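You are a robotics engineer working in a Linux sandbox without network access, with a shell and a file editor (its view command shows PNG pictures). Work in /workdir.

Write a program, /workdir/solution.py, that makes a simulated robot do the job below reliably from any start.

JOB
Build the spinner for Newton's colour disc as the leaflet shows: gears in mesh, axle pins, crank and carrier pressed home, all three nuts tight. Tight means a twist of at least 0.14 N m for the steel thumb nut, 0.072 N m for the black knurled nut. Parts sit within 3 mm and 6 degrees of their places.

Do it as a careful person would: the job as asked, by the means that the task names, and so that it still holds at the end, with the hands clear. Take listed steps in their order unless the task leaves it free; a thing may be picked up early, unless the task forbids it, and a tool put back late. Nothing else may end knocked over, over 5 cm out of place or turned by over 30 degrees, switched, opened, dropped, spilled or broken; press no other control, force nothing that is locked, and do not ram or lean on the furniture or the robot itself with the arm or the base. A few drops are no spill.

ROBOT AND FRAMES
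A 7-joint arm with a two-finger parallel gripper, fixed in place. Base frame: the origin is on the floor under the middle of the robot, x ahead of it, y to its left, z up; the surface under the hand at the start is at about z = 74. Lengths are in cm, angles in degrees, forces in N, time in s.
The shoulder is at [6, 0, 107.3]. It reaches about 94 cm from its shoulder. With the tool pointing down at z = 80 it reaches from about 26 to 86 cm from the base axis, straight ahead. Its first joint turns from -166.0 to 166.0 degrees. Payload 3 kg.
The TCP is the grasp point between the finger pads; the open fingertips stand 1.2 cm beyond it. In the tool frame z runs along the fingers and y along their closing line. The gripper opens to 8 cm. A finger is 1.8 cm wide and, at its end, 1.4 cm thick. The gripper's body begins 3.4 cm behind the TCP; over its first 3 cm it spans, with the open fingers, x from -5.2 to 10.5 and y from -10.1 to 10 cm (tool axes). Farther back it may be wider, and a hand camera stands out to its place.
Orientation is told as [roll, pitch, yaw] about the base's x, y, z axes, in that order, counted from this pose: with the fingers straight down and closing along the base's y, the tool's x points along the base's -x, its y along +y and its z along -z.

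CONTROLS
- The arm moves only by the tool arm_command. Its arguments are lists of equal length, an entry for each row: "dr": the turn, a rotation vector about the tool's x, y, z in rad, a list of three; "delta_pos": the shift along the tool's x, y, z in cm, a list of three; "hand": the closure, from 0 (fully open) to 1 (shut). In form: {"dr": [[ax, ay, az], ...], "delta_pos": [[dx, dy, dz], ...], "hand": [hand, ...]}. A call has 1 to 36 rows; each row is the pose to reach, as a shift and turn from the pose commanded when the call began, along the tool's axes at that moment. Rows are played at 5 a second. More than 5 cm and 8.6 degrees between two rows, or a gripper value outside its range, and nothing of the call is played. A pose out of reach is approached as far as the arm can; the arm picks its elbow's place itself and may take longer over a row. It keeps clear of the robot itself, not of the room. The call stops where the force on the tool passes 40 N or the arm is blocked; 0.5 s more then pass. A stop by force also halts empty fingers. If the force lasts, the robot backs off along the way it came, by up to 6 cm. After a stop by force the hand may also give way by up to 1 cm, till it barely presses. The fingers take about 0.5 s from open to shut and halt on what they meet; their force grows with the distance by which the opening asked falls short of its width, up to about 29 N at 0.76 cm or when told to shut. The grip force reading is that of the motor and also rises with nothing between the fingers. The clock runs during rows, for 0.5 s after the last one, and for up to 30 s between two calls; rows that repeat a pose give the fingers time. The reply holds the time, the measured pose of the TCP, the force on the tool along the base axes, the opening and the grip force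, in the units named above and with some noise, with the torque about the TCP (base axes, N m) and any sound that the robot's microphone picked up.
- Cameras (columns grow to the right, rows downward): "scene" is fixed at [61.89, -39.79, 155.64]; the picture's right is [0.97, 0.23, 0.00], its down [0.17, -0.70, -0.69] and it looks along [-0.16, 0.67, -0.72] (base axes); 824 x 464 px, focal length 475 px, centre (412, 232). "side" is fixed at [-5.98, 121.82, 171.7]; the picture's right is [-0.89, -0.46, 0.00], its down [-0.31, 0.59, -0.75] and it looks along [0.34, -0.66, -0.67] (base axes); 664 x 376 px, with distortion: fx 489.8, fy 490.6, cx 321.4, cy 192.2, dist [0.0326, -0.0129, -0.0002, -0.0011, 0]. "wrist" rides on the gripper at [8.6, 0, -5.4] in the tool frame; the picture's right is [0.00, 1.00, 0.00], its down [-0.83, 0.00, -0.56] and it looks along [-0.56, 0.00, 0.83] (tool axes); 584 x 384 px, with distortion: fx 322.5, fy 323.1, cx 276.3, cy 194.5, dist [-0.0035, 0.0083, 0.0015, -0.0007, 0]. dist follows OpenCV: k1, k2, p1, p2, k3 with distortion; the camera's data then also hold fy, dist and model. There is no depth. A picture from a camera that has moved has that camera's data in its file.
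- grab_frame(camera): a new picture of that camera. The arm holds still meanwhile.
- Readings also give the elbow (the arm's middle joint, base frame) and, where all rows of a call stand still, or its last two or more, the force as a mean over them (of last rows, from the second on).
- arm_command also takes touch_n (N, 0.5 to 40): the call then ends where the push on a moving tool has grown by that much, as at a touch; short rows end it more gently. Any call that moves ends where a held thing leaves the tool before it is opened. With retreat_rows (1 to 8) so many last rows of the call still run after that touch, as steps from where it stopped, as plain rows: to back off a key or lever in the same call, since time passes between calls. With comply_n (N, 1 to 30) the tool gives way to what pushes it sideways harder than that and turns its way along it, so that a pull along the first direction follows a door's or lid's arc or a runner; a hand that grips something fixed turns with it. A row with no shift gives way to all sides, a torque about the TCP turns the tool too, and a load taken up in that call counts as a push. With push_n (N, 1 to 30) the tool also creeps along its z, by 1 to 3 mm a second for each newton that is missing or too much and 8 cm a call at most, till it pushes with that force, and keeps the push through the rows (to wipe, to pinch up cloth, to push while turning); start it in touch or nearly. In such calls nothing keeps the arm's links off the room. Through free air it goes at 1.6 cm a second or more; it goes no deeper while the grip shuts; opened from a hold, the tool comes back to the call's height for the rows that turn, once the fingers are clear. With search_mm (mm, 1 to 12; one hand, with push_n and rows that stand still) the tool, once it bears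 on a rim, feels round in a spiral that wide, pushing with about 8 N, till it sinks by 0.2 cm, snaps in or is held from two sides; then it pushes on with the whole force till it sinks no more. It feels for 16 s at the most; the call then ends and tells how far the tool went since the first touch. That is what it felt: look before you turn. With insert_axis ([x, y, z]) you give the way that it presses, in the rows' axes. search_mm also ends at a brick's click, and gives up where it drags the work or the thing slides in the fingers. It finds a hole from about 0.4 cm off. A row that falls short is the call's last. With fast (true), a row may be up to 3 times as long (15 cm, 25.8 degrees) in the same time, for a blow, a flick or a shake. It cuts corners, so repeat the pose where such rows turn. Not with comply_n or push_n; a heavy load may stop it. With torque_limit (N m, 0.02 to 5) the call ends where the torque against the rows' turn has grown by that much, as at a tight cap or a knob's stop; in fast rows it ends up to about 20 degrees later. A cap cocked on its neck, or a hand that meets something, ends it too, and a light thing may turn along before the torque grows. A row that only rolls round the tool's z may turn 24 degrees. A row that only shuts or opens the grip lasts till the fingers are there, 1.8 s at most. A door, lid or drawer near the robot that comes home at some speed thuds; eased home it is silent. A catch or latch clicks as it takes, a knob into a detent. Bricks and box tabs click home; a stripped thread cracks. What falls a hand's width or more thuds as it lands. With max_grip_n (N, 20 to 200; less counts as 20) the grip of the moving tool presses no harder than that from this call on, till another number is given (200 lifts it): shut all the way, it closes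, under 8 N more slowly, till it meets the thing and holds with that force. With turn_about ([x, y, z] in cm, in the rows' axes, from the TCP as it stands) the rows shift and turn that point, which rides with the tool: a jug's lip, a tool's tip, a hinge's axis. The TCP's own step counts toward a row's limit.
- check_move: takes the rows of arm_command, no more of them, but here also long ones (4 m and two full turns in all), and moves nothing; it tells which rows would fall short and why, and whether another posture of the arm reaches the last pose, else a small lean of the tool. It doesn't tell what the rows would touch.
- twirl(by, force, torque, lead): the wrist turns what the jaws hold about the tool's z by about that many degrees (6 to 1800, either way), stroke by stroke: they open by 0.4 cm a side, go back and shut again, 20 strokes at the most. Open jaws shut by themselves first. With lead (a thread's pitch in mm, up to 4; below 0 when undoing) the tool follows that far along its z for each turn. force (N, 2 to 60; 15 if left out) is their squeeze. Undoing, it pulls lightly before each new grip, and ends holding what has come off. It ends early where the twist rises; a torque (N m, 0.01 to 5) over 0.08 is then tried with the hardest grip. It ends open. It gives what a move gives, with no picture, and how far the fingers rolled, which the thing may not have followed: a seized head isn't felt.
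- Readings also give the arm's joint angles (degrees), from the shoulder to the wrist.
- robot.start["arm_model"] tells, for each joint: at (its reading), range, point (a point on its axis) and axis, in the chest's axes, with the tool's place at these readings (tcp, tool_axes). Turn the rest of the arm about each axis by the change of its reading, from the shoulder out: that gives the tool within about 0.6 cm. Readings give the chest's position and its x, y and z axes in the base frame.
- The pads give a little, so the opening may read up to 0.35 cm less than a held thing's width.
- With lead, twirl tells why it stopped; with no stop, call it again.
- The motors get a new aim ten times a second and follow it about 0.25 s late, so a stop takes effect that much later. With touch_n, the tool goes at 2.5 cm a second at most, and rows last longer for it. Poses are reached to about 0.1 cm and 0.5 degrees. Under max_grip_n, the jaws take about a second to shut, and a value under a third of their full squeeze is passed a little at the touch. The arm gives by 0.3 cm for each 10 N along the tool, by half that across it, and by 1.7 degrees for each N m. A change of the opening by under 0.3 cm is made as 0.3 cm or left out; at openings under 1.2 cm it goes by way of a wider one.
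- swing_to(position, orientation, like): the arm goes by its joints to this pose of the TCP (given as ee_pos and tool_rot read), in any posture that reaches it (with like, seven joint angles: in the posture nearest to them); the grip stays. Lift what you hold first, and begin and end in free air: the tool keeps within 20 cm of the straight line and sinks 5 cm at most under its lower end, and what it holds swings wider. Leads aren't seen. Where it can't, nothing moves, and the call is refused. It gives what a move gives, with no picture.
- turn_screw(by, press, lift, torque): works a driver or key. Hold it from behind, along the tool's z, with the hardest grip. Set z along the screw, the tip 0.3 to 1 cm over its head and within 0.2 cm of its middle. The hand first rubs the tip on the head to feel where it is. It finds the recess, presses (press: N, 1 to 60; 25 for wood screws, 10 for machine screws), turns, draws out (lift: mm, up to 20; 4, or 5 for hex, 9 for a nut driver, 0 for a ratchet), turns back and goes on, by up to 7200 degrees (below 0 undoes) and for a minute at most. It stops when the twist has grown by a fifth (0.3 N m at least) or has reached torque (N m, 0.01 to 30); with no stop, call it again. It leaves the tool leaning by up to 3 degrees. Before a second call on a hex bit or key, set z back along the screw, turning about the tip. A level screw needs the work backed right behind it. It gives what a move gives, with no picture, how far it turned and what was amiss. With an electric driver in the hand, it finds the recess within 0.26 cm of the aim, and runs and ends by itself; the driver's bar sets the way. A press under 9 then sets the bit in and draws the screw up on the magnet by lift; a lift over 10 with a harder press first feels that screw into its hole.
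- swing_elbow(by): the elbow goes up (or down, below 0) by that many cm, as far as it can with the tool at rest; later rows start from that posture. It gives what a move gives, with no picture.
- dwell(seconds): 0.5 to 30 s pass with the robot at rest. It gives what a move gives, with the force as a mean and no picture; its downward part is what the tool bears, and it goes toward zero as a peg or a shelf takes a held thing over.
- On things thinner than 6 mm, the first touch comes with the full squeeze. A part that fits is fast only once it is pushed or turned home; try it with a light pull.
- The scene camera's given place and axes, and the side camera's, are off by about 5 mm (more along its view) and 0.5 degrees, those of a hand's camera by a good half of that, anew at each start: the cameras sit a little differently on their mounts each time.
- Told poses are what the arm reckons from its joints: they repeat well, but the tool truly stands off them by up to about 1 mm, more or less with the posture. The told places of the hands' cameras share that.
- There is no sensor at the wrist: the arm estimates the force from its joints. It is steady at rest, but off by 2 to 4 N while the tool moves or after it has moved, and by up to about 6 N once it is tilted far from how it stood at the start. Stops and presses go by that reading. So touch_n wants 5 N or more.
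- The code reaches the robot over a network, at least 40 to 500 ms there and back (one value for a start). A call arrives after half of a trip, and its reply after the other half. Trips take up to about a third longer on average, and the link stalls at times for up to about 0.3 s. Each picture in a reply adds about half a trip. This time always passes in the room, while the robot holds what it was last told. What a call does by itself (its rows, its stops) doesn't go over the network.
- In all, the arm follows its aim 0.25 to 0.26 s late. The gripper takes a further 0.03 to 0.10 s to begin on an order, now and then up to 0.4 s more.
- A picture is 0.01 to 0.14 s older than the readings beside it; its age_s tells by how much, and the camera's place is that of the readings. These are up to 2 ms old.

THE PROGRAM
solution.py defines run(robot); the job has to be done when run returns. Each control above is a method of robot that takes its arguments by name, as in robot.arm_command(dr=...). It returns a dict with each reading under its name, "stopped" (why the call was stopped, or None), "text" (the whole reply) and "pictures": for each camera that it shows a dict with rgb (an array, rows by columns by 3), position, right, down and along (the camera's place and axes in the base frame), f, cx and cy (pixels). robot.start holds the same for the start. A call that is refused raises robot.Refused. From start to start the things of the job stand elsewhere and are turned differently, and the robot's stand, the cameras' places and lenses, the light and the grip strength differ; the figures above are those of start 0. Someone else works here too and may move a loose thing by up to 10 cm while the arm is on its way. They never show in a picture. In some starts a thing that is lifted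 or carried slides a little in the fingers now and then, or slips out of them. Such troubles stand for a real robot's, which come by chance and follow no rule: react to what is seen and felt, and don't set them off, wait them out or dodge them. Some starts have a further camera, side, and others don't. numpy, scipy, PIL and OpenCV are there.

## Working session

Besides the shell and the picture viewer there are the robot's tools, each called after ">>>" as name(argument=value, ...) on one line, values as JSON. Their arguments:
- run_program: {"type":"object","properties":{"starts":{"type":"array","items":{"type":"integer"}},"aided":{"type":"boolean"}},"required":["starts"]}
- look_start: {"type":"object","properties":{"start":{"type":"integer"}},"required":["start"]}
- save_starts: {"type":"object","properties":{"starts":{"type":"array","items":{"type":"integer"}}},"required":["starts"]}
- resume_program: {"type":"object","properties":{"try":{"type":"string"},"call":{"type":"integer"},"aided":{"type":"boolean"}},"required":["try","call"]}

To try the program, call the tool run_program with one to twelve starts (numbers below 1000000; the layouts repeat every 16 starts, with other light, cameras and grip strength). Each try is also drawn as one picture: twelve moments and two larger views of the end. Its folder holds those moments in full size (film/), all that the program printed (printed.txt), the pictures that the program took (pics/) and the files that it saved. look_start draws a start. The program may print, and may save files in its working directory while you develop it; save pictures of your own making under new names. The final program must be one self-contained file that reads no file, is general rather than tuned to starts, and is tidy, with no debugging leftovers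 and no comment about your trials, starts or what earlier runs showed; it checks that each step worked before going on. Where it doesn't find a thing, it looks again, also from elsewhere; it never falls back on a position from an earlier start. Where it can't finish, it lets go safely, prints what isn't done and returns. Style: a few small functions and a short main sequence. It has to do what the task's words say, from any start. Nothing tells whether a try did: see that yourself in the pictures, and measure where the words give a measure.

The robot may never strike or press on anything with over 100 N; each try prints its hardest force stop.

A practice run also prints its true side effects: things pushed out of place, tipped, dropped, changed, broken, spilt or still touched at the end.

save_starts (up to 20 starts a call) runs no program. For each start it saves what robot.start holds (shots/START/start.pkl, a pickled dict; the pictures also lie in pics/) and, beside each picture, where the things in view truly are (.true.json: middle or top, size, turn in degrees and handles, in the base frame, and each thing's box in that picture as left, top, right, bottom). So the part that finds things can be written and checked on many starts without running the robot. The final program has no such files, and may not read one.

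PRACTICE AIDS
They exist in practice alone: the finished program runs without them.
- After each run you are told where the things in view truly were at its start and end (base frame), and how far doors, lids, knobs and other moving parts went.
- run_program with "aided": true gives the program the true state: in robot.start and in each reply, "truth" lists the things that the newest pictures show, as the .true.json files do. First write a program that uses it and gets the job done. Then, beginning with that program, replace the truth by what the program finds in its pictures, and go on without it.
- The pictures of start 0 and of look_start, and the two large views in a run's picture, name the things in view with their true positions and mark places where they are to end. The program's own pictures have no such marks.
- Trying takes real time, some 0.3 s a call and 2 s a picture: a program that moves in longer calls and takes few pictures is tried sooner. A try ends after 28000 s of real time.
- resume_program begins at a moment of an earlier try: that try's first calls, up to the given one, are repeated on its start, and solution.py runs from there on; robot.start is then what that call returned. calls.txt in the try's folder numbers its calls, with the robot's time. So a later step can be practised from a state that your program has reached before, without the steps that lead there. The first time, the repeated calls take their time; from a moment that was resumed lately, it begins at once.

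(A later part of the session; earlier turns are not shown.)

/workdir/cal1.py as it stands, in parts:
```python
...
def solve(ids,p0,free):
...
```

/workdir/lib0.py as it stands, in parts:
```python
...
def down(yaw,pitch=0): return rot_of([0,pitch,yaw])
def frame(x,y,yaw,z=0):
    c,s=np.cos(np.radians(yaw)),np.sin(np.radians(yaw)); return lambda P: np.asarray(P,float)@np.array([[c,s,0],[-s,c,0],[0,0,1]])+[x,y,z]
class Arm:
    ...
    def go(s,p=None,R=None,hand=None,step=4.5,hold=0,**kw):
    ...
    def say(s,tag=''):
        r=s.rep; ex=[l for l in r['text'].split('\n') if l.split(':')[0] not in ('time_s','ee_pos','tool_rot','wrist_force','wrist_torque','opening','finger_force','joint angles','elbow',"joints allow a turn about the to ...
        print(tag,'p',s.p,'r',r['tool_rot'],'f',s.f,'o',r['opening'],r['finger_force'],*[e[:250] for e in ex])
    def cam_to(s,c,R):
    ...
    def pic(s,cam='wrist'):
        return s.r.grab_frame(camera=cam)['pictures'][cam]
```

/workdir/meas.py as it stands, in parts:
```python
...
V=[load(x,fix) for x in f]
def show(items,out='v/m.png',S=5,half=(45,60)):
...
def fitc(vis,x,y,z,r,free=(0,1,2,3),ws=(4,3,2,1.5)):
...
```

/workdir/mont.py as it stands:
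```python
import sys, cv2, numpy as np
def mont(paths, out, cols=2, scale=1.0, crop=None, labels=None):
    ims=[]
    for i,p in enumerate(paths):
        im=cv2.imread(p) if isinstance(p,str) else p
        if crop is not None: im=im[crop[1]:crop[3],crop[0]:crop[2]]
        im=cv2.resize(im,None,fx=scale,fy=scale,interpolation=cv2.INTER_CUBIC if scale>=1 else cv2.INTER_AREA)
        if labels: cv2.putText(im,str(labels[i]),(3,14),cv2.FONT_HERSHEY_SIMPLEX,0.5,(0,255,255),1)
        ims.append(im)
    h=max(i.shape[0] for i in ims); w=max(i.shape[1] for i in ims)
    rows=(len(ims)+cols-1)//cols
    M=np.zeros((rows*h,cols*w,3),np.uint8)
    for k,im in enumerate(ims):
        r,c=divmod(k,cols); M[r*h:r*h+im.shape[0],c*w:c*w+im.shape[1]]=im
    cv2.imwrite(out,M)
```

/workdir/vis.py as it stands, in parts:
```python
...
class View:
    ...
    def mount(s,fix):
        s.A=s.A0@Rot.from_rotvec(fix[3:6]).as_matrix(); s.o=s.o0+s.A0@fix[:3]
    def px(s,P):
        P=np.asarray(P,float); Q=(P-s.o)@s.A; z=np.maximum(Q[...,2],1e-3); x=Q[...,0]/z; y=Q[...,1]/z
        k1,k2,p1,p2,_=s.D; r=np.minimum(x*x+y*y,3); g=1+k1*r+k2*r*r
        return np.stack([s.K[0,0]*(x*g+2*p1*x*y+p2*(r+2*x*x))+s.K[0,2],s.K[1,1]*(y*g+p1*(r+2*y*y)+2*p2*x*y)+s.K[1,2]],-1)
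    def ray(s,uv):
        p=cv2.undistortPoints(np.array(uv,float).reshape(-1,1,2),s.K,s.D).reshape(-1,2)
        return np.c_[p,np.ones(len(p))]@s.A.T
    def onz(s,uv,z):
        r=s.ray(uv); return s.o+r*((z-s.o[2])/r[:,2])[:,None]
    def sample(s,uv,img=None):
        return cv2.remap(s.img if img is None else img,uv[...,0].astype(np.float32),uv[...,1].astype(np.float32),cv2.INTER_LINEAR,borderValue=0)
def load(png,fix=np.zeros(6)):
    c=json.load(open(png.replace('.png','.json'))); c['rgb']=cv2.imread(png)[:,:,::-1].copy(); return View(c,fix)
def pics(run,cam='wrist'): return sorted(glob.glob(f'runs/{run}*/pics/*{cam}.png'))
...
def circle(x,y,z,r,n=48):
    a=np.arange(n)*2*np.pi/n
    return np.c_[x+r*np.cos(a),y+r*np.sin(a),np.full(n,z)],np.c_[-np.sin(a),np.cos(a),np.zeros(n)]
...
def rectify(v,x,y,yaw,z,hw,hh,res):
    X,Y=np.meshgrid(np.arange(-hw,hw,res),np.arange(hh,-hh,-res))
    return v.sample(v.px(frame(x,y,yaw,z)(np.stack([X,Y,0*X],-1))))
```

View /workdir/v/m.png

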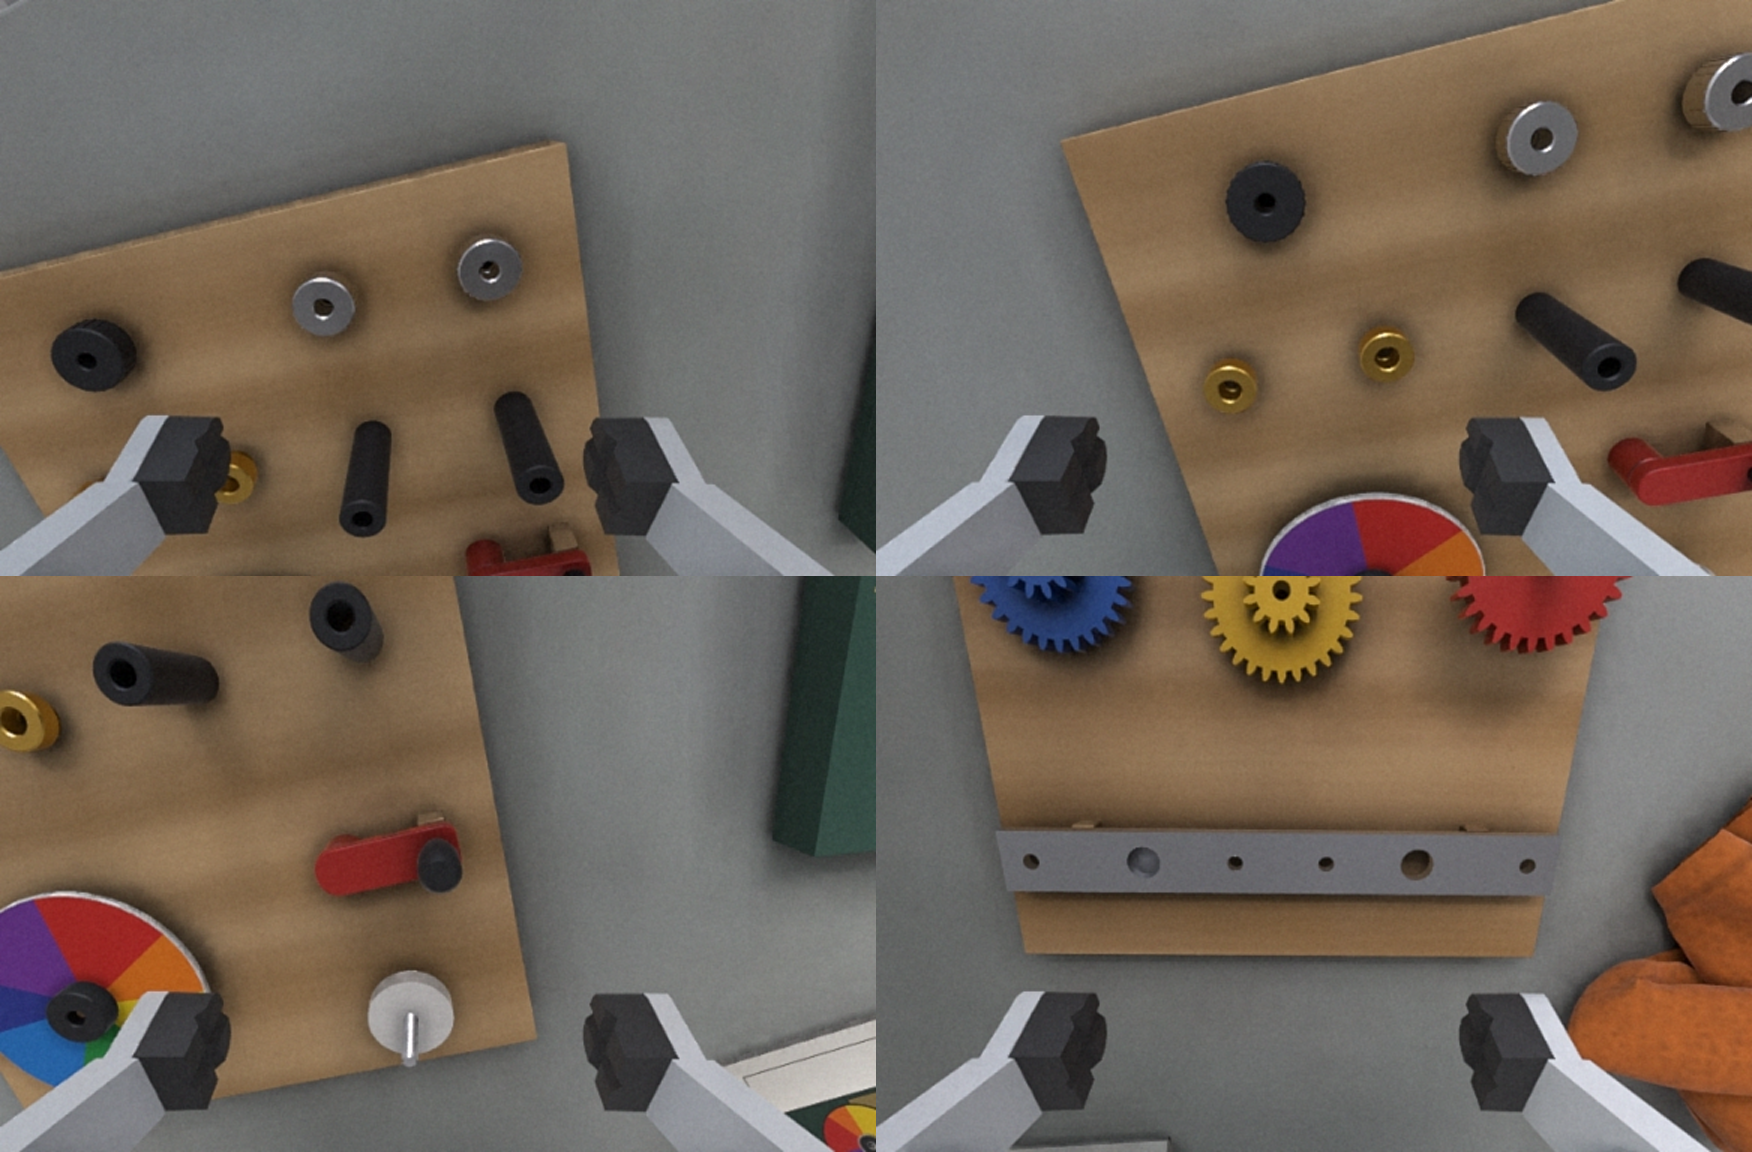

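```bash
cd /workdir; cat > m2.py <<'E'
from meas import *
def tri(obs):
    A=np.zeros((3,3));b=np.zeros(3)
    for i,uv in obs:
        r=V[i].ray(uv)[0]; r/=np.linalg.norm(r); M=np.eye(3)-np.outer(r,r); A+=M;b+=M@V[i].o
    return np.linalg.solve(A,b)-[0,0,76.2]
def inv(x,y,yaw): 
    c,s=np.cos(np.radians(yaw)),np.sin(np.radians(yaw)); return lambda P:(np.array(P)[...,:2]-[x,y])@np.array([[c,-s],[s,c]])
m=lambda u,v,ox=0,oy=0:[(u-ox)/1.5-.17,(v-oy)/1.5-.17]
car=tri([(32,m(411,1015,0,576)),(27,[166+188/2,100+(620-380)/2])]); print('carrier top',car, 'tip',tri([(32,m(410,1060,0,576)),(27,[166+187/2,100+(693-380)/2])]))
print('carrier',fitc([26,27,28,29,32],car[0],car[1],car[2],1.8))
bn=tri([(30,m(87,360)),(31,m(1265,202,876))]); print('black',bn,fitc([24,30,31,23],*bn,1.3),fitc([24,30,31],*bn,.3))
hub=tri([(32,m(338,870,0,576)),(28,[166+(580-440)/2,100+(590-380)/2])]); print('hub',hub)
print('handle',tri([(32,m(440,872,0,576)),(28,[166+(712-440)/2,100+(660-380)/2])]))
yawA=np.degrees(np.arctan2(53.955-63.191,15.094-7.46)); print(yawA)
IA=inv(20.049,61.292,yawA)
print('A',IA([[15.094,53.955],[11.282,58.573],[7.46,63.191],[24.689,54.091]]))
print('A corners',IA(V[21].onz([m(1027,953,876,576),m(1534,956,876,576)],76.2)), IA(V[19].onz([[176+(1015-880)/2.2,70+(591-528)/2.2]],76.2)))
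print('bridge',IA(V[21].onz([m(u,v,876,576) for u,v in[(1031,861),(1143,862),(1235,863),(1326,864),(1417,864),(1527,866),(997,831),(1008,891),(1558,835)]],77.8)))
yawB=np.degrees(np.arctan2(6.811-21.939,74.457-64.534)); print(yawB)
IB=inv(67.87,16.87,yawB)
print('B',IB([[64.534,21.939],[71.19,11.81],[74.457,6.811],[59.135,18.232],[62.46,13.23],bn[:2],[81.78,15.83],car[:2],hub[:2]]))
print('B corners',IB(V[30].onz([m(566,143)],76.2)),IB(V[31].onz([m(1062,141,876)],76.2)),IB(V[32].onz([m(537,1038,0,576)],76.2)))
dsp=frame(20.049,61.292,yawA)([9,-8.5,0]); crs=frame(20.049,61.292,yawA)([-8.57,0,0])
show([(13,dsp[:2],[(0,.7),(1.2,1.37),(2.0,1.37),(7.6,.3),(7.4,.4)]),(16,crs[:2],[(0,.7),(3.2,3),(4.0,3),(7.4,.4)]),(17,(20.049,61.292),[(.8,3),(1.6,3),(2.7,1.37)]),
 (23,(62.46,13.23),[(0,.6),(.4,1.1),(1.4,1.1)]),(25,(71.19,11.81),[(0,.63),(.6,1),(1.35,1)]),(24,bn[:2],[(0,1.3),(1.2,1.3)]),(27,car[:2],[(0,.8),(1.6,1.8),(2.3,1.8),(5,.25)]),(27,hub[:2],[(0,.9),(1.5,.9),(2.1,.9)])],S=3,half=(70,80))
E
python3 m2.py
```

```text
carrier top [76.786 28.28   2.323] tip [77.006 28.379  4.538]
carrier [77.094 28.33   2.199  1.704  0.19 ]
black [67.384  5.709  1.383] [67.404  5.724  1.376  1.308  0.254] [67.402  5.708  1.391  0.327  0.164]
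hub [72.202 23.721  1.894]
handle [70.123 26.809  4.484]
-50.424624633400065
A [[ 2.498 -8.494]
 [-3.49  -8.49 ]
 [-9.484 -8.494]
 [ 8.507 -1.011]]
A corners [[ 12.92   15.947]
 [-13.028  15.92 ]] [[ 12.908 -11.987]]
bridge [[ 11.01   10.456]
 [  6.086  10.464]
 [  2.024  10.476]
 [ -2.01   10.486]
 [ -6.056  10.447]
 [-10.977  10.49 ]
 [ 12.242   9.101]
 [ 12.277  11.889]
 [-12.086   9.049]]
-56.73768850968136
B [[-6.068 -0.009]
 [ 6.052  0.001]
 [12.024 -0.009]
 [-5.93  -6.557]
 [ 0.076 -6.52 ]
 [ 9.066 -6.528]
 [ 8.499 11.061]
 [-4.65  13.714]
 [-3.353  7.38 ]]
B corners [[-9.419 -9.981]] [[15.471 -9.925]] [[-9.61  17.873]]
```

View /workdir/v/m.png

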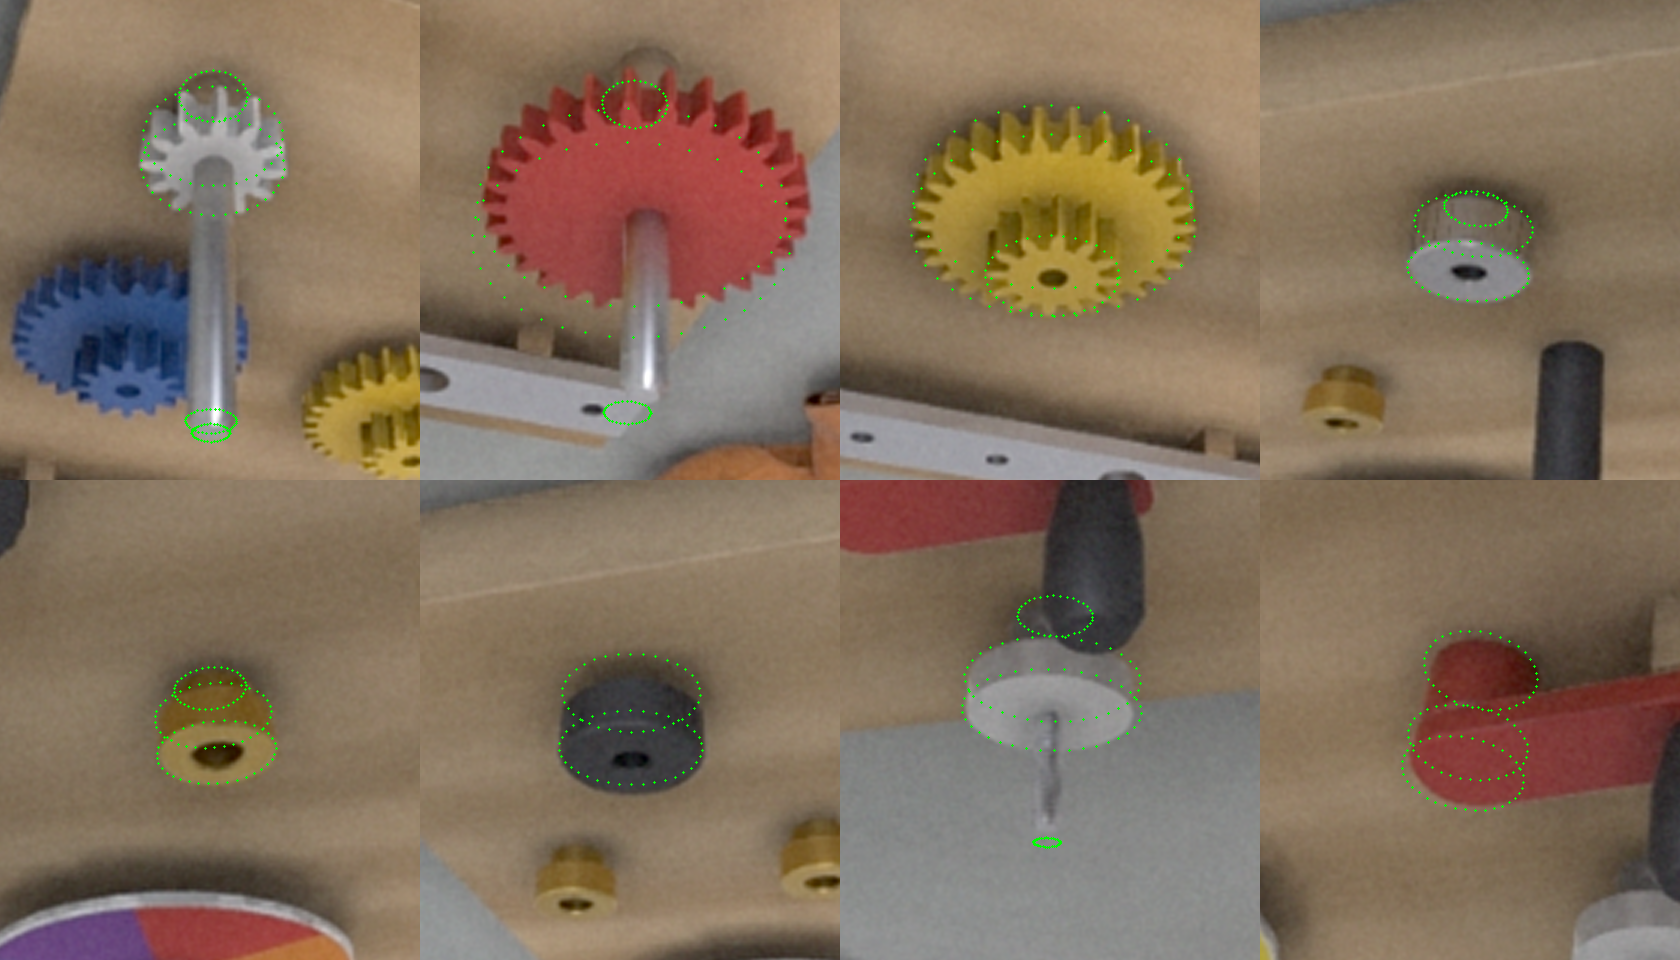

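```bash
cd /workdir
cat lib0.py > solution.py; cat >> solution.py <<'E'
def run(robot):
    a=Arm(robot)
    B=frame(50.67,39.6,27.2,76.7); A=frame(20.049,61.292,-50.42,76.2)
    def fine(p,R):
        a.go(p,R)
        for k in range(3):
            e=np.array(p)-a.p
            if np.linalg.norm(e[:2])<0.035: break
            a.go(a.cp+e*[1,1,0])
    for k,(src,dst,off) in enumerate([((-3.49,-8.49),2.02,.2),((-9.48,-8.49),-2.02,0)]):
        R=down(40); o=R[:,0]*off
        a.go(A([*src,12])+o,R,hand=.6); fine(A([*src,3.0])+o,R); a.say('at'); a.pic()
        a.go(hand=1,hold=2); a.say('shut'); a.pic()
        a.go(a.cp+[0,0,3],step=.5); a.say('lift'); a.go(A([*src,13])); a.pic()
        R=down(27.2)
        a.go(B([dst,0,13]),R); fine(B([dst,0,5.2]),R); a.say('over'); a.pic()
        a.go(a.cp-[0,0,3],step=.2,touch_n=6); a.say('touch'); a.pic()
        a.go(hold=8,push_n=20,search_mm=3); a.say('search'); a.pic()
        a.go(hand=.6,hold=1); a.say('open')
        a.go(B([dst,0,13]),R); a.pic()
    a.go([50,10,90],down(103)); a.pic('scene');a.pic('side')
    a.go([50,10,100],down(13)); a.pic('scene');a.pic('side')
E
sed -i 's/print(tag,.p.,s.p,.r.,r\[.tool_rot.\],/print(tag,s.p,/; s/e\[:250\] for e in ex\]/e[:200] for e in ex if not e.startswith("mean")]/' solution.py lib0.py
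```

```text
(no output)
```

>>> run_program(starts=[4])

```text
start 4: the program ran to its end; ended at 60 s after 51 calls; force stops 0; side effects: none; picture: runs/006_start4/film.png
truly, at the start (base frame, cm): spinner base middle [50.7, 39.6, 78.6], turned 27.0 degrees; pillar middle [64.6, 21.9, 78.5], turned -146.0 degrees; flanged bush middle [71.3, 11.9, 76.9], turned -146.0 degrees; pillar middle [67.9, 16.9, 78.5], turned -146.0 degrees; flanged bush middle [74.6, 6.9, 76.9], turned -146.0 degrees; orange spacer middle [15.1, 54.0, 76.7], turned -140.0 degrees; crank spindle middle [13.9, 67.2, 79.1], turned -50.0 degrees; disc spindle middle [19.3, 48.9, 79.1], turned -50.0 degrees; blue double gear middle [24.7, 54.1, 77.9], turned -50.0 degrees; yellow double gear middle [20.1, 61.3, 77.9], turned -50.0 degrees; bridge bar middle [28.2, 68.0, 77.5], turned -50.0 degrees; colour disc middle [81.8, 15.9, 77.8], turned -146.0 degrees; axle pin middle [7.5, 63.2, 78.0], turned -140.0 degrees; steel thumb nut middle [59.2, 18.3, 76.9], turned -146.0 degrees; axle pin middle [11.3, 58.6, 78.0], turned -140.0 degrees; steel thumb nut middle [62.5, 13.3, 76.9], turned -146.0 degrees
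truly, at the end (base frame, cm): spinner base middle [50.7, 39.6, 78.6], turned 27.0 degrees; pillar middle [64.6, 21.9, 78.5], turned -146.0 degrees; flanged bush middle [71.3, 11.9, 76.9], turned -146.0 degrees; pillar middle [67.9, 16.9, 78.5], turned -146.0 degrees; flanged bush middle [74.6, 6.9, 76.9], turned -146.0 degrees; orange spacer middle [15.1, 54.0, 76.7], turned -140.0 degrees; crank spindle middle [13.9, 67.2, 79.1], turned -50.0 degrees; disc spindle middle [19.3, 48.9, 79.1], turned -50.0 degrees; blue double gear middle [24.7, 54.1, 77.9], turned -50.0 degrees; yellow double gear middle [20.1, 61.3, 77.9], turned -50.0 degrees; bridge bar middle [28.2, 68.0, 77.5], turned -50.0 degrees; colour disc middle [81.8, 15.9, 77.8], turned -146.0 degrees; axle pin middle [48.9, 38.8, 78.8], turned -153.0 degrees; steel thumb nut middle [59.2, 18.3, 76.9], turned -146.0 degrees; axle pin middle [52.5, 40.6, 78.5], turned -153.0 degrees; steel thumb nut middle [62.5, 13.3, 76.9], turned -146.0 degrees
at [11.09 58.42 79.19] f [ 0.3 -0.3  0.8] o 3.16 0.0
shut [11.1  58.42 79.2 ] f [ 0.5 -0.4  0.7] o 0.61 44.1
lift [11.03 58.49 82.19] f [ 0.   0.  -1.2] o 0.61 44.2
over [52.48 40.48 81.87] f [ 0.5 -0.4  0. ] o 0.61 44.0
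touch [52.47 40.54 81.31] f [ 0.  -0.4  0.9] o 0.61 44.0 stopped in row 6: the force on the tool changed by as much as was asked; the commanded pose now lies on the row's line, as far along as the tool got
search [52.17 40.43 79.69] f [ 0.2 -0.8  0.2] o 0.61 44.0 the tool went since the first touch: [-0.3, -0.1, -1.61] heard: snap stopped in row 9: it sank and bears again, or is held from two sides; the commanded pose is now the measured one
open [52.17 40.43 79.69] f [-1.2 -0.6  1. ] o 3.2 0.1
at [ 7.49 63.19 79.19] f [-0.1 -0.6  0.4] o 3.2 0.0
shut [ 7.5  63.2  79.18] f [-0.3 -1.   0.7] o 0.61 43.4
lift [ 7.45 63.19 82.18] f [-0.1  0.  -1.7] o 0.61 43.7
over [48.92 38.7  81.88] f [-1.3 -0.4 -0.1] o 0.61 44.0
touch [48.92 38.7  80.74] f [ 0.7 -0.4  1.9] o 0.61 44.0 stopped in row 8: the force on the tool changed by as much as was asked; the commanded pose now lies on the row's line, as far along as the tool got
search [48.96 38.74 80.05] f [-0.5 -0.6  2.4] o 0.61 44.2 the tool went since the first touch: [0.03, 0.04, -0.63] stopped in row 9: it sank and bears again, or is held from two sides; the commanded pose is now the measured one
open [48.96 38.74 80.05] f [-0.2 -0.1  0.1] o 3.2 0.0
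```

```bash
cd /workdir; python3 -c "
from mont import *
from vis import *
f=pics('006')[1:]
g=lambda p:(255*(cv2.imread(p)/255.)**0.7).astype(np.uint8)
T=[cv2.resize(g(f[i])[170:384,176:376],None,fx=1.8,fy=1.8,interpolation=cv2.INTER_CUBIC) for i in (0,1,2,4,5,9)]
for cam in ('scene','side'):
  for p,P in zip(pics('006',cam)[1:],([50,10,90],[50,10,100])):
    v=load(p); c=v.px(np.array(P)+[0,0,7.]).astype(int); 
    im=cv2.copyMakeBorder(g(p),200,200,200,200,0); h=90 if cam=='scene' else 60
    T.append(cv2.resize(im[c[1]+200-h:c[1]+200+h,c[0]+200-h:c[0]+200+h],(360,385),interpolation=cv2.INTER_CUBIC))
mont(T,'v/m.png',5)
"
```

```text
(no output)
```

View /workdir/v/m.png

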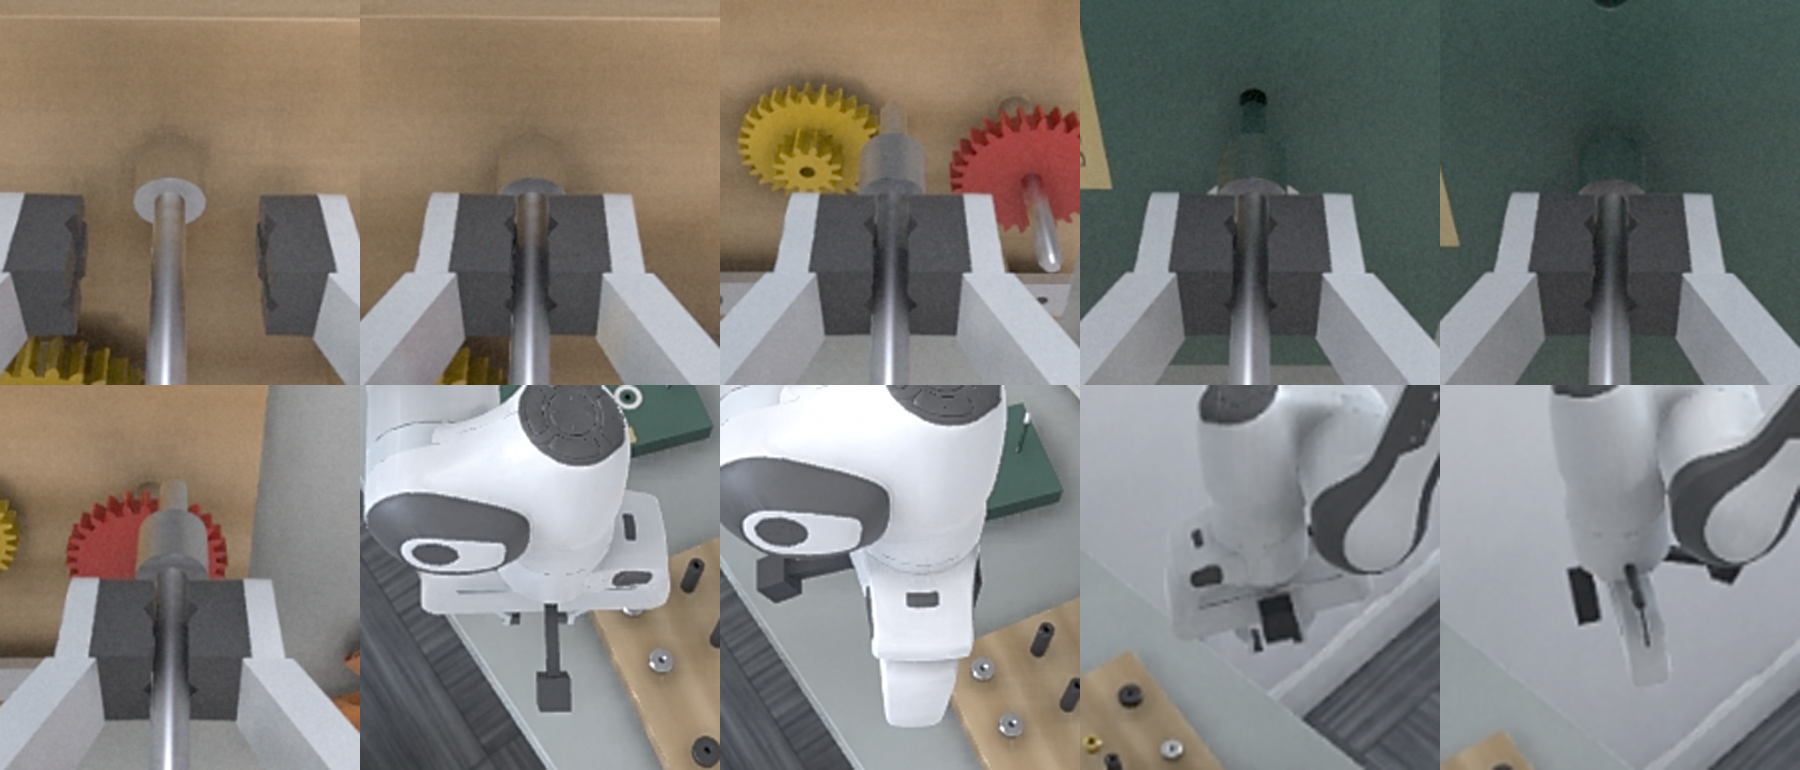

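```bash
cd /workdir; cat > m3.py <<'E'
from meas import *
from mont import mont
A=frame(20.049,61.292,-50.42); B=frame(67.87,16.87,-56.6)
T=[]
for vi,P,yaw,z,h in [(20,A([-8.5,-1,0]),-50.42,4.0,3.5),(19,A([9,-8.5,0]),-50.42,2.0,1.75),(22,A([0,0,0]),-50.42,2.7,1.75),(32,B([-5,7.4,0]),-56.6,2.0,3.5)]:
    im=np.clip(255*(rectify(V[vi],P[0],P[1],yaw,76.2+z,h,h,h/230)/255)**.7,0,255).astype(np.uint8)[:460,:460].copy()
    s=230/h
    if vi!=32:
      for r in ((2.55,3) if h>2 else (.95,1.37)): cv2.circle(im,(230,230),int(r*s),(0,255,0),1)
    else:
      for k in range(-3,4): cv2.line(im,(int(230+k*s),0),(int(230+k*s),460),(0,255,0),1); cv2.line(im,(0,int(230+k*s)),(460,int(230+k*s)),(0,255,0),1)
    T.append(im[:,:,::-1])
mont(T,'v/m.png',4)
for n,vi,P,z in [('wood',22,A([4,-4,0]),0),('blue',22,A([8.5,1,0]),1.6),('yel',22,A([0,2,0]),1.6),('red',20,A([-8.5,-3,0]),4),('orange',19,A([2.5,-8,0]),1),('bridge',21,A([4,10.5,0]),1.6),('table',19,A([12,-16,0]),-2.2),('green',12,[50.7,43,0],.5),('brass',31,[71.9,11.8,0],1.35),('nut',31,[63.2,13.2,0],1.4),('black',31,[68.2,5.7,0],1.4),('carrier',32,[76,28.3,0],2.2),('crank',32,B([-4,7.4,0]),2),('pinion',19,A([9,-9.3,0]),2),('collar',19,A([-3.5,-9,0]),1.2)]:
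    print(n,V[vi].sample(V[vi].px(np.array([[[P[0],P[1],76.2+z]]]))).ravel().round(),end='; ')
E
python3 m3.py
```

```text
wood [162. 129.  99.]; blue [ 36.  60. 110.]; yel [152. 115.  31.]; red [143.  44.  41.]; orange [191. 100.  38.]; bridge [101. 100. 104.]; table [137. 138. 137.]; green [38. 55. 50.]; brass [100.  77.  31.]; nut [95. 97. 97.]; black [36. 35. 39.]; carrier [169. 165. 165.]; crank [131.  38.  34.]; pinion [166. 163. 161.]; collar [107. 107. 111.]; 
```

View /workdir/v/m.png

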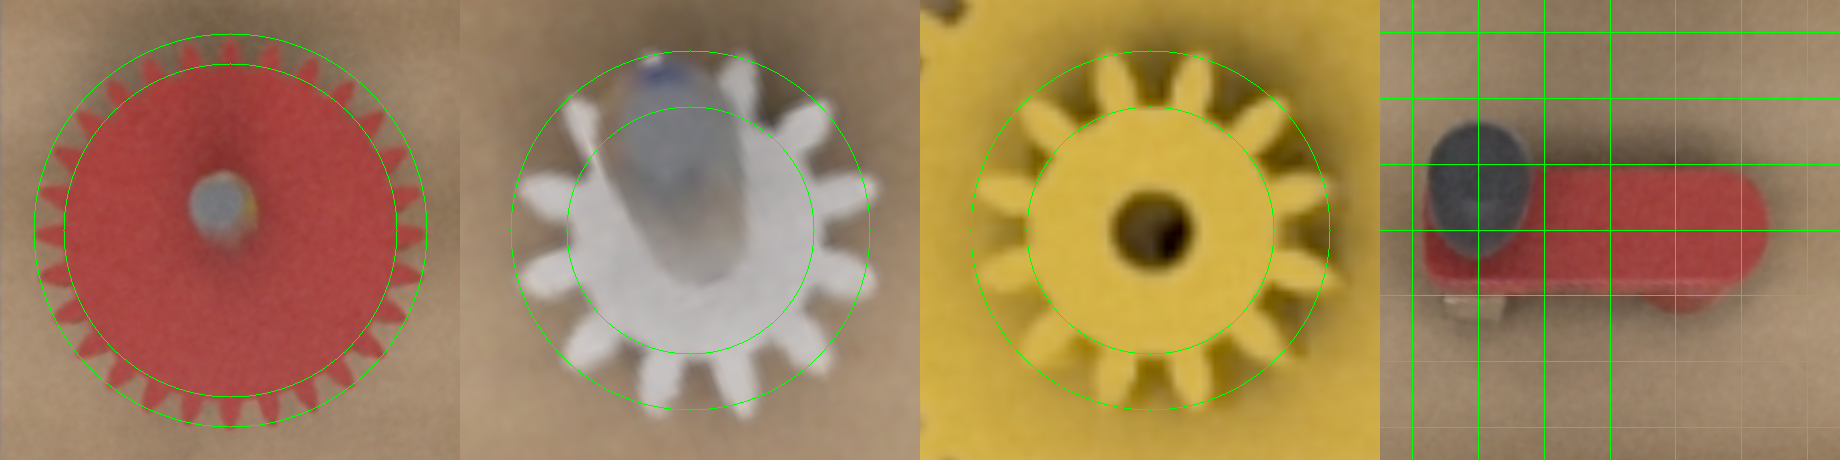

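```bash
cd /workdir; mkdir -p src; cat > src/a_model.py <<'E'
"""Builds the spinner for Newton's colour disc, step by step as the leaflet shows.

Lengths are in cm, angles in degrees. A place is (x, y, yaw) in the robot's base frame.
Heights of parts are counted from the top of the board or base that they stand on.
"""
from dataclasses import dataclass

import cv2
import numpy as np
from scipy import ndimage
from scipy.optimize import least_squares
from scipy.spatial.transform import Rotation

TABLE_Z = 74.0
BOARD_Z = TABLE_Z + 2.2
BASE_Z = TABLE_Z + 2.7
UP = np.array([0.0, 0.0, 1.0])


class Trouble(Exception):
    """A step could not be done."""


# ---------------------------------------------------------------- shapes of the kit

def turned(points, yaw):
    """Points (x, y or x, y, z) turned about the vertical."""
    out = np.array(points, float)
    c, s = np.cos(np.radians(yaw)), np.sin(np.radians(yaw))
    out[..., :2] = out[..., :2] @ np.array([[c, s], [-s, c]])
    return out


def at(place, points, z=0.0):
    """Points (x, y, z) of a thing's own frame in the base frame."""
    return turned(points, place[2]) + [place[0], place[1], z]


def wrap(angle, period=360.0):
    return (angle + period / 2) % period - period / 2


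def ring(radius, z, x=0.0, y=0.0):
    """An outline is an array of rows: a point and the direction of the edge there."""
    a = np.linspace(0, 2 * np.pi, int(np.clip(50 * radius, 16, 90)), endpoint=False)
    return np.c_[x + radius * np.cos(a), y + radius * np.sin(a), z + 0 * a, -np.sin(a), np.cos(a), 0 * a]


def line(start, end, step=0.3):
    start, way = np.array(start, float), np.subtract(end, start)
    count = max(2, int(np.linalg.norm(way) / step))
    points = start + way * (np.arange(count)[:, None] + 0.5) / count
    return np.c_[points, np.tile(way / np.linalg.norm(way), (count, 1))]


def box(half_x, half_y, z, y=0.0, step=0.3):
    corners = [(-half_x, y - half_y, z), (half_x, y - half_y, z), (half_x, y + half_y, z), (-half_x, y + half_y, z)]
    return np.vstack([line(corners[k - 1], corners[k], step) for k in range(4)])


def teeth(count, z):
    """The flanks of a gear's teeth, with a tooth along x."""
    pitch = 0.1 * count
    foot = 0.175 if count > 20 else 0.135
    flanks = np.vstack([line((pitch + r0, side * w0, z), (pitch + r1, side * w1, z), 0.1) for side in (-1, 1)
                        for r0, w0, r1, w1 in ((-0.2, foot, 0.0, 0.13), (0.0, 0.13, 0.14, 0.07))])
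    return np.vstack([np.c_[turned(flanks[:, :3], a), turned(flanks[:, 3:], a)] for a in np.arange(count) * 360 / count])


GREY, WOOD, GREEN, BLACK, STEEL, WHITE = (130, 132, 130), (155, 120, 85), (38, 60, 50), (38, 37, 40), (115, 115, 118), (175, 172, 170)
RED, YELLOW, BLUE, ORANGE, BRASS = (145, 40, 36), (165, 130, 30), (34, 60, 115), (190, 98, 36), (135, 105, 40)

STUD_X, SPINDLE_X, PIN_X = 11.0, 6.06, 2.02
BASE_RINGS = np.vstack([ring(r, 0, x) for x in (-SPINDLE_X, SPINDLE_X) for r in (1.03, 1.52)])
BASE_MARKS = np.vstack([box(14, 6, 0, step=0.6), box(5.0, 0.91, 0, y=-4.59, step=0.2)])


@dataclass
class Plate:
    """A board or the base: its half size, top, colour and the patches (x, y, radius, colour) that tell its turn."""
    name: str
    half: tuple
    z: float
    colour: tuple
    patches: list


BASE = Plate("base", (14, 6), BASE_Z, GREEN, [(-SPINDLE_X, 0, 1.4, RED), (SPINDLE_X, 0, 1.4, WHITE)]
             + [(x, -4.6, 0.9, (160, 135, 80)) for x in np.arange(-4, 4.1, 0.5)])
GEAR_BOARD = Plate("gear board", (13, 14), BOARD_Z, WOOD, [(0, -2, 3, YELLOW), (8.5, -3, 3, BLUE), (-8.5, -3, 3, RED)]
                   + [(x, 8.5, 1.4, STEEL) for x in np.arange(-11, 11.1)])
NUT_BOARD = Plate("nut board", (12.5, 14), BOARD_Z, WOOD,
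                  [(5.5, 7, 5, (90, 80, 90)), (-8, 3.4, 1.5, RED), (-7.5, 9.8, 1.7, WHITE), (6, -10.5, 1.3, BLACK),
                   (-9, -4, 1, BLACK), (-3, -4, 1, BLACK), (-9, -10.5, 1.1, STEEL), (-3, -10.5, 1.1, STEEL)])
E
cat > src/b_vision.py <<'E'


# ---------------------------------------------------------------- seeing

class View:
    """A picture with its camera; mount is the camera's offset (shift, turn) from its told place."""

    def __init__(self, picture, mount=np.zeros(6)):
        self.image = picture["rgb"].astype(np.float32)
        self.lens = np.array([[picture["f"], 0, picture["cx"]], [0, picture.get("fy", picture["f"]), picture["cy"]], [0, 0, 1]])
        self.dist = np.array(picture.get("dist", np.zeros(5)), float)
        self.told_axes = Rotation.from_matrix(np.array([picture[k] for k in ("right", "down", "along")]).T).as_matrix()
        self.told_origin = np.array(picture["position"], float)
        self.set_mount(mount)

    def set_mount(self, mount):
        self.axes = self.told_axes @ Rotation.from_rotvec(mount[3:6]).as_matrix()
        self.origin = self.told_origin + self.told_axes @ mount[:3]

    def pixels(self, points):
        q = (np.asarray(points, float) - self.origin) @ self.axes
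        x, y = (np.clip(q[..., k] / np.maximum(q[..., 2], 1e-3), -2, 2) for k in (0, 1))
        k1, k2, p1, p2 = self.dist[:4]
        r = np.minimum(x * x + y * y, 2)
        gain = 1 + k1 * r + k2 * r * r
        x, y = x * gain + 2 * p1 * x * y + p2 * (r + 2 * x * x), y * gain + p1 * (r + 2 * y * y) + 2 * p2 * x * y
        return np.stack([x, y], -1) * np.diag(self.lens)[:2] + self.lens[:2, 2]

    def sees(self, pixels, margin=1.0):
        size = np.array(self.image.shape[1::-1])
        return np.all((pixels > margin) & (pixels < size - 1 - margin), axis=-1)

    def colours(self, pixels):
        return cv2.remap(self.image, pixels.astype(np.float32), None, cv2.INTER_LINEAR, borderMode=cv2.BORDER_REPLICATE)

    def from_above(self, centre, z, half, step):
        """The level plane at height z round a centre, as a picture with columns along x and rows along y."""
        ticks = np.arange(-round(half / step), round(half / step) + 1) * step
        x, y = np.meshgrid(centre[0] + ticks, centre[1] + ticks)
        pixels = self.pixels(np.stack([x, y, z + 0 * x], -1))
        return self.colours(pixels), self.sees(pixels), ticks


def tints(rgb):
    """Brightness and two colour contrasts, on a scale that a change of light only shifts."""
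    r, g, b = np.moveaxis(np.log(np.asarray(rgb, np.float32) + 12), -1, 0)
    return np.stack([0.15 * (r + g + b), 1.5 * (r - g), g - b], -1)


def plate_sketch(plate, step):
    """A plate and a margin of table, as seen from above."""
    x, y = np.meshgrid(*[np.arange(-round((h + 2) / step), round((h + 2) / step) + 1) * step for h in plate.half])
    sketch = np.where(((abs(x) < plate.half[0]) & (abs(y) < plate.half[1]))[..., None], plate.colour, GREY)
    for px, py, radius, colour in plate.patches:
        sketch[np.hypot(x - px, y - py) < radius] = colour
    return cv2.GaussianBlur(tints(sketch), (0, 0), 1.0)


def spot_plate(view, plate, centre, half, step=0.6):
    """The rough place of a plate in a view, and how well it matches (0 to 1)."""
    top, seen, ticks = view.from_above(centre, plate.z, half, step / 2)
    top[~seen] = np.median(view.image, axis=(0, 1))
    top = cv2.GaussianBlur(tints(top), (0, 0), 1.5)[::2, ::2]
    sketch, middle = plate_sketch(plate, step), (len(top) - 1) / 2
    best = (None, 0.0)
    for yaw in range(0, 360, 5):
        level = cv2.warpAffine(top, cv2.getRotationMatrix2D((middle, middle), yaw, 1), top.shape[:2])
        _, score, _, corner = cv2.minMaxLoc(cv2.matchTemplate(level, sketch, cv2.TM_CCOEFF_NORMED))
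        if score > best[1]:
            offset = (corner + (np.array(sketch.shape[1::-1]) - 1) / 2 - middle) * step
            best = (np.r_[centre[:2] + turned(offset, yaw), yaw], score)
    return best
E
cat > t1.py <<'E'
exec(open('src/a_model.py').read()+open('src/b_vision.py').read())
import pickle,json,time
np.set_printoptions(precision=1,suppress=True)
for s in range(16,32):
    d=pickle.load(open(f'shots/{s}/start.pkl','rb')); t=json.load(open(f'shots/{s}/pics/000_scene.true.json'))['things']
    g=lambda n:[x for x in t if x['name']==n][0]
    pl=lambda n,dy=0:np.r_[g(n)['centre'][:2],g(n)['yaw']+dy]
    tr=[pl('spinner base'),np.r_[at(pl('yellow double gear'),[0,2,0])[:2],pl('yellow double gear')[2]],np.r_[at(pl('colour disc',90),[-5.5,-7,0])[:2],pl('colour disc',90)[2]]]
    t0=time.time(); o=''
    for cam in ('scene','side'):
      v=View(d['pictures'][cam])
      for P,T in zip((BASE,GEAR_BOARD,NUT_BOARD),tr):
        p,sc=spot_plate(v,P,np.array([40,25.]),85); o+=' | %.2f %4.1f %4.0f'%(sc,np.linalg.norm(p[:2]-T[:2]),wrap(p[2]-T[2]))
    print(s,o,round(time.time()-t0))
E
python3 t1.py
```

```text
16  | 0.69  3.2    2 | 0.65  7.5   -3 | 0.45  2.3   -2 | 0.74  0.6    2 | 0.88  2.0   -3 | 0.50 64.7   -2 6
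17  | 0.76  1.6    1 | 0.92  1.4   -4 | 0.51  1.2   -2 | 0.79  0.9    1 | 0.91  1.4    1 | 0.47  4.0 -137 6
18  | 0.87  0.8    0 | 0.84  2.0   -1 | 0.52  1.1   -4 | 0.83  0.6    0 | 0.97  0.9   -1 | 0.48 64.9    1 6
19  | 0.80  2.3    1 | 0.75  2.6    1 | 0.54 90.9 -149 | 0.73  0.3    1 | 0.83  1.2    1 | 0.48  1.8 -139 6
20  | 0.78  1.3   -2 | 0.77  3.5    0 | 0.51  0.7   -4 | 0.68  0.8   -2 | 0.95  0.8    0 | 0.51 97.7  146 6
21  | 0.55  2.2    3 | 0.65  4.6  -19 | 0.54 65.2  -11 | 0.87  0.1   -2 | 0.80  1.8   -4 | 0.52  0.6   -1 6
22  | 0.88  1.1    2 | 0.72  3.5   -2 | 0.51  0.6   -3 | 0.84  0.8    2 | 0.92  1.8   -2 | 0.47 67.3    2 5
23  | 0.84  1.1    2 | 0.88  2.6   -2 | 0.51 98.0  120 | 0.81  1.1    2 | 0.80  3.6   -7 | 0.52 95.3  -75 5
24  | 0.86  1.6    2 | 0.81  0.4   -5 | 0.51  0.3   -1 | 0.85  0.7   -3 | 0.93  1.0    0 | 0.49 64.7  -21 6
25  | 0.74  1.5    1 | 0.88  2.7    0 | 0.47 58.1   33 | 0.83  0.4    1 | 0.83  1.9   -5 | 0.54 97.6 -132 5
26  | 0.67  2.4    4 | 0.86  3.4   -7 | 0.48 65.4  -26 | 0.75  0.7   -1 | 0.86  1.0   -7 | 0.51 66.7  -21 5
27  | 0.79  1.0   -2 | 0.90  1.6   -3 | 0.53 93.9  -68 | 0.85  0.5   -2 | 0.92  1.5   -3 | 0.52  1.5   -8 5
28  | 0.92  0.1   -1 | 0.95  0.6   -1 | 0.49  0.7   -3 | 0.81  0.5   -1 | 0.92  1.1   -1 | 0.47 64.7  -18 6
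29  | 0.79  1.1    1 | 0.78  2.1   -2 | 0.47  1.7   -1 | 0.68  1.4    1 | 0.87  2.7   -2 | 0.49 59.9  -11 5
30  | 0.87  0.8    2 | 0.82  3.0   -2 | 0.49 93.8 -146 | 0.85  0.8    2 | 0.96  1.4   -2 | 0.51 89.6  -81 5
31  | 0.52  0.4   -2 | 0.72  4.5  -13 | 0.53 65.9  -42 | 0.53  0.9   13 | 0.79  3.0   -3 | 0.51  0.6   -2 5
```

```bash
cd /workdir; python3 - <<'E'
s=open('src/b_vision.py').read()
s=s.replace('''        self.image = picture["rgb"].astype(np.float32)
''','''        self.image = balanced(picture["rgb"].astype(np.float32))
''')
s=s.replace('''class View:
''','''def balanced(image):
    """The picture without its colour cast, which is taken from its greyer half."""
    rgb = image[::4, ::4].reshape(-1, 3)
    rgb = rgb[(rgb.min(1) > 45) & (rgb.max(1) < 250)]
    if len(rgb) < 100:
        return image
    ratios = rgb / rgb.mean(1, keepdims=True)
    greys = ratios[np.ptp(ratios, axis=1) < 0.25]
    return image / np.median(greys, axis=0) if len(greys) > 100 else image


class View:
''')
s=s.replace('''    return np.stack([0.15 * (r + g + b), 1.5 * (r - g), g - b], -1)
''','''    return np.stack([0.25 * (r + g + b), np.tanh(4 * (r - g)), np.tanh(3 * (g - b))], -1)
''').replace("on a scale that a change of light only shifts","with strong colours toned down")
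open('src/b_vision.py','w').write(s)
E
python3 t1.py
```

```text
16  | 0.68  3.2    2 | 0.70  5.9   -3 | 0.66  2.0   -2 | 0.73  0.6    2 | 0.86  0.7    2 | 0.53 63.3  -37 6
17  | 0.74  1.6    1 | 0.92  1.7    1 | 0.75  1.2   -2 | 0.76  0.9    1 | 0.90  1.3    1 | 0.58  2.1   -2 7
18  | 0.87  0.8    0 | 0.85  0.8   -1 | 0.75  0.8    1 | 0.82  0.6    0 | 0.96  0.9   -1 | 0.61  1.5   -4 6
19  | 0.79  2.3    1 | 0.77  1.9    1 | 0.72  1.5    1 | 0.73  0.3    1 | 0.82  0.7    1 | 0.50  2.7   -4 6
20  | 0.77  1.3   -2 | 0.79  2.9    0 | 0.73  0.9    1 | 0.69  0.8   -2 | 0.95  0.4    0 | 0.53 68.6  -79 6
21  | 0.56  2.2    3 | 0.53  2.9   21 | 0.52  9.0   -1 | 0.86  0.7   -2 | 0.77  0.9    1 | 0.73  0.6   -1 7
22  | 0.87  1.1    2 | 0.63  2.2   -2 | 0.73  0.6   -3 | 0.81  0.8    2 | 0.89  1.4   -2 | 0.56  1.9   -3 6
23  | 0.82  1.1    2 | 0.84  1.8    3 | 0.56  3.1    0 | 0.78  1.1    2 | 0.77  1.8    3 | 0.54  4.3   -5 6
24  | 0.86  1.6    2 | 0.80  0.9    0 | 0.75  0.6   -1 | 0.83  0.7   -3 | 0.93  1.0    0 | 0.60  2.7   -1 6
25  | 0.72  1.9    1 | 0.86  1.9    0 | 0.52 60.7  -22 | 0.82  0.7    1 | 0.81  0.9    0 | 0.73  0.1   -2 7
26  | 0.67  2.3   -1 | 0.78  2.7   -2 | 0.53 64.7  -66 | 0.72  0.7   -1 | 0.81  0.8   -2 | 0.54  0.6   -6 6
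27  | 0.76  1.0   -2 | 0.86  1.0    2 | 0.55  2.9   -3 | 0.82  0.4   -2 | 0.90  0.7    2 | 0.61  0.5   -3 6
28  | 0.91  0.1   -1 | 0.94  0.6   -1 | 0.72  0.2   -3 | 0.80  0.5   -1 | 0.93  0.9   -1 | 0.58  1.7   -3 6
29  | 0.79  1.1    1 | 0.77  0.8   -2 | 0.70  1.5   -1 | 0.65  1.1    1 | 0.83  1.7   -2 | 0.53  4.0   -1 7
30  | 0.87  0.3   -3 | 0.82  1.8   -2 | 0.72  0.2   -1 | 0.82  0.8    2 | 0.93  1.4   -2 | 0.59  3.0   -1 6
31  | 0.55  0.4   -2 | 0.61  1.4    2 | 0.55  6.9    3 | 0.51  0.9   13 | 0.73  2.4    2 | 0.73  0.6   -2 6
```

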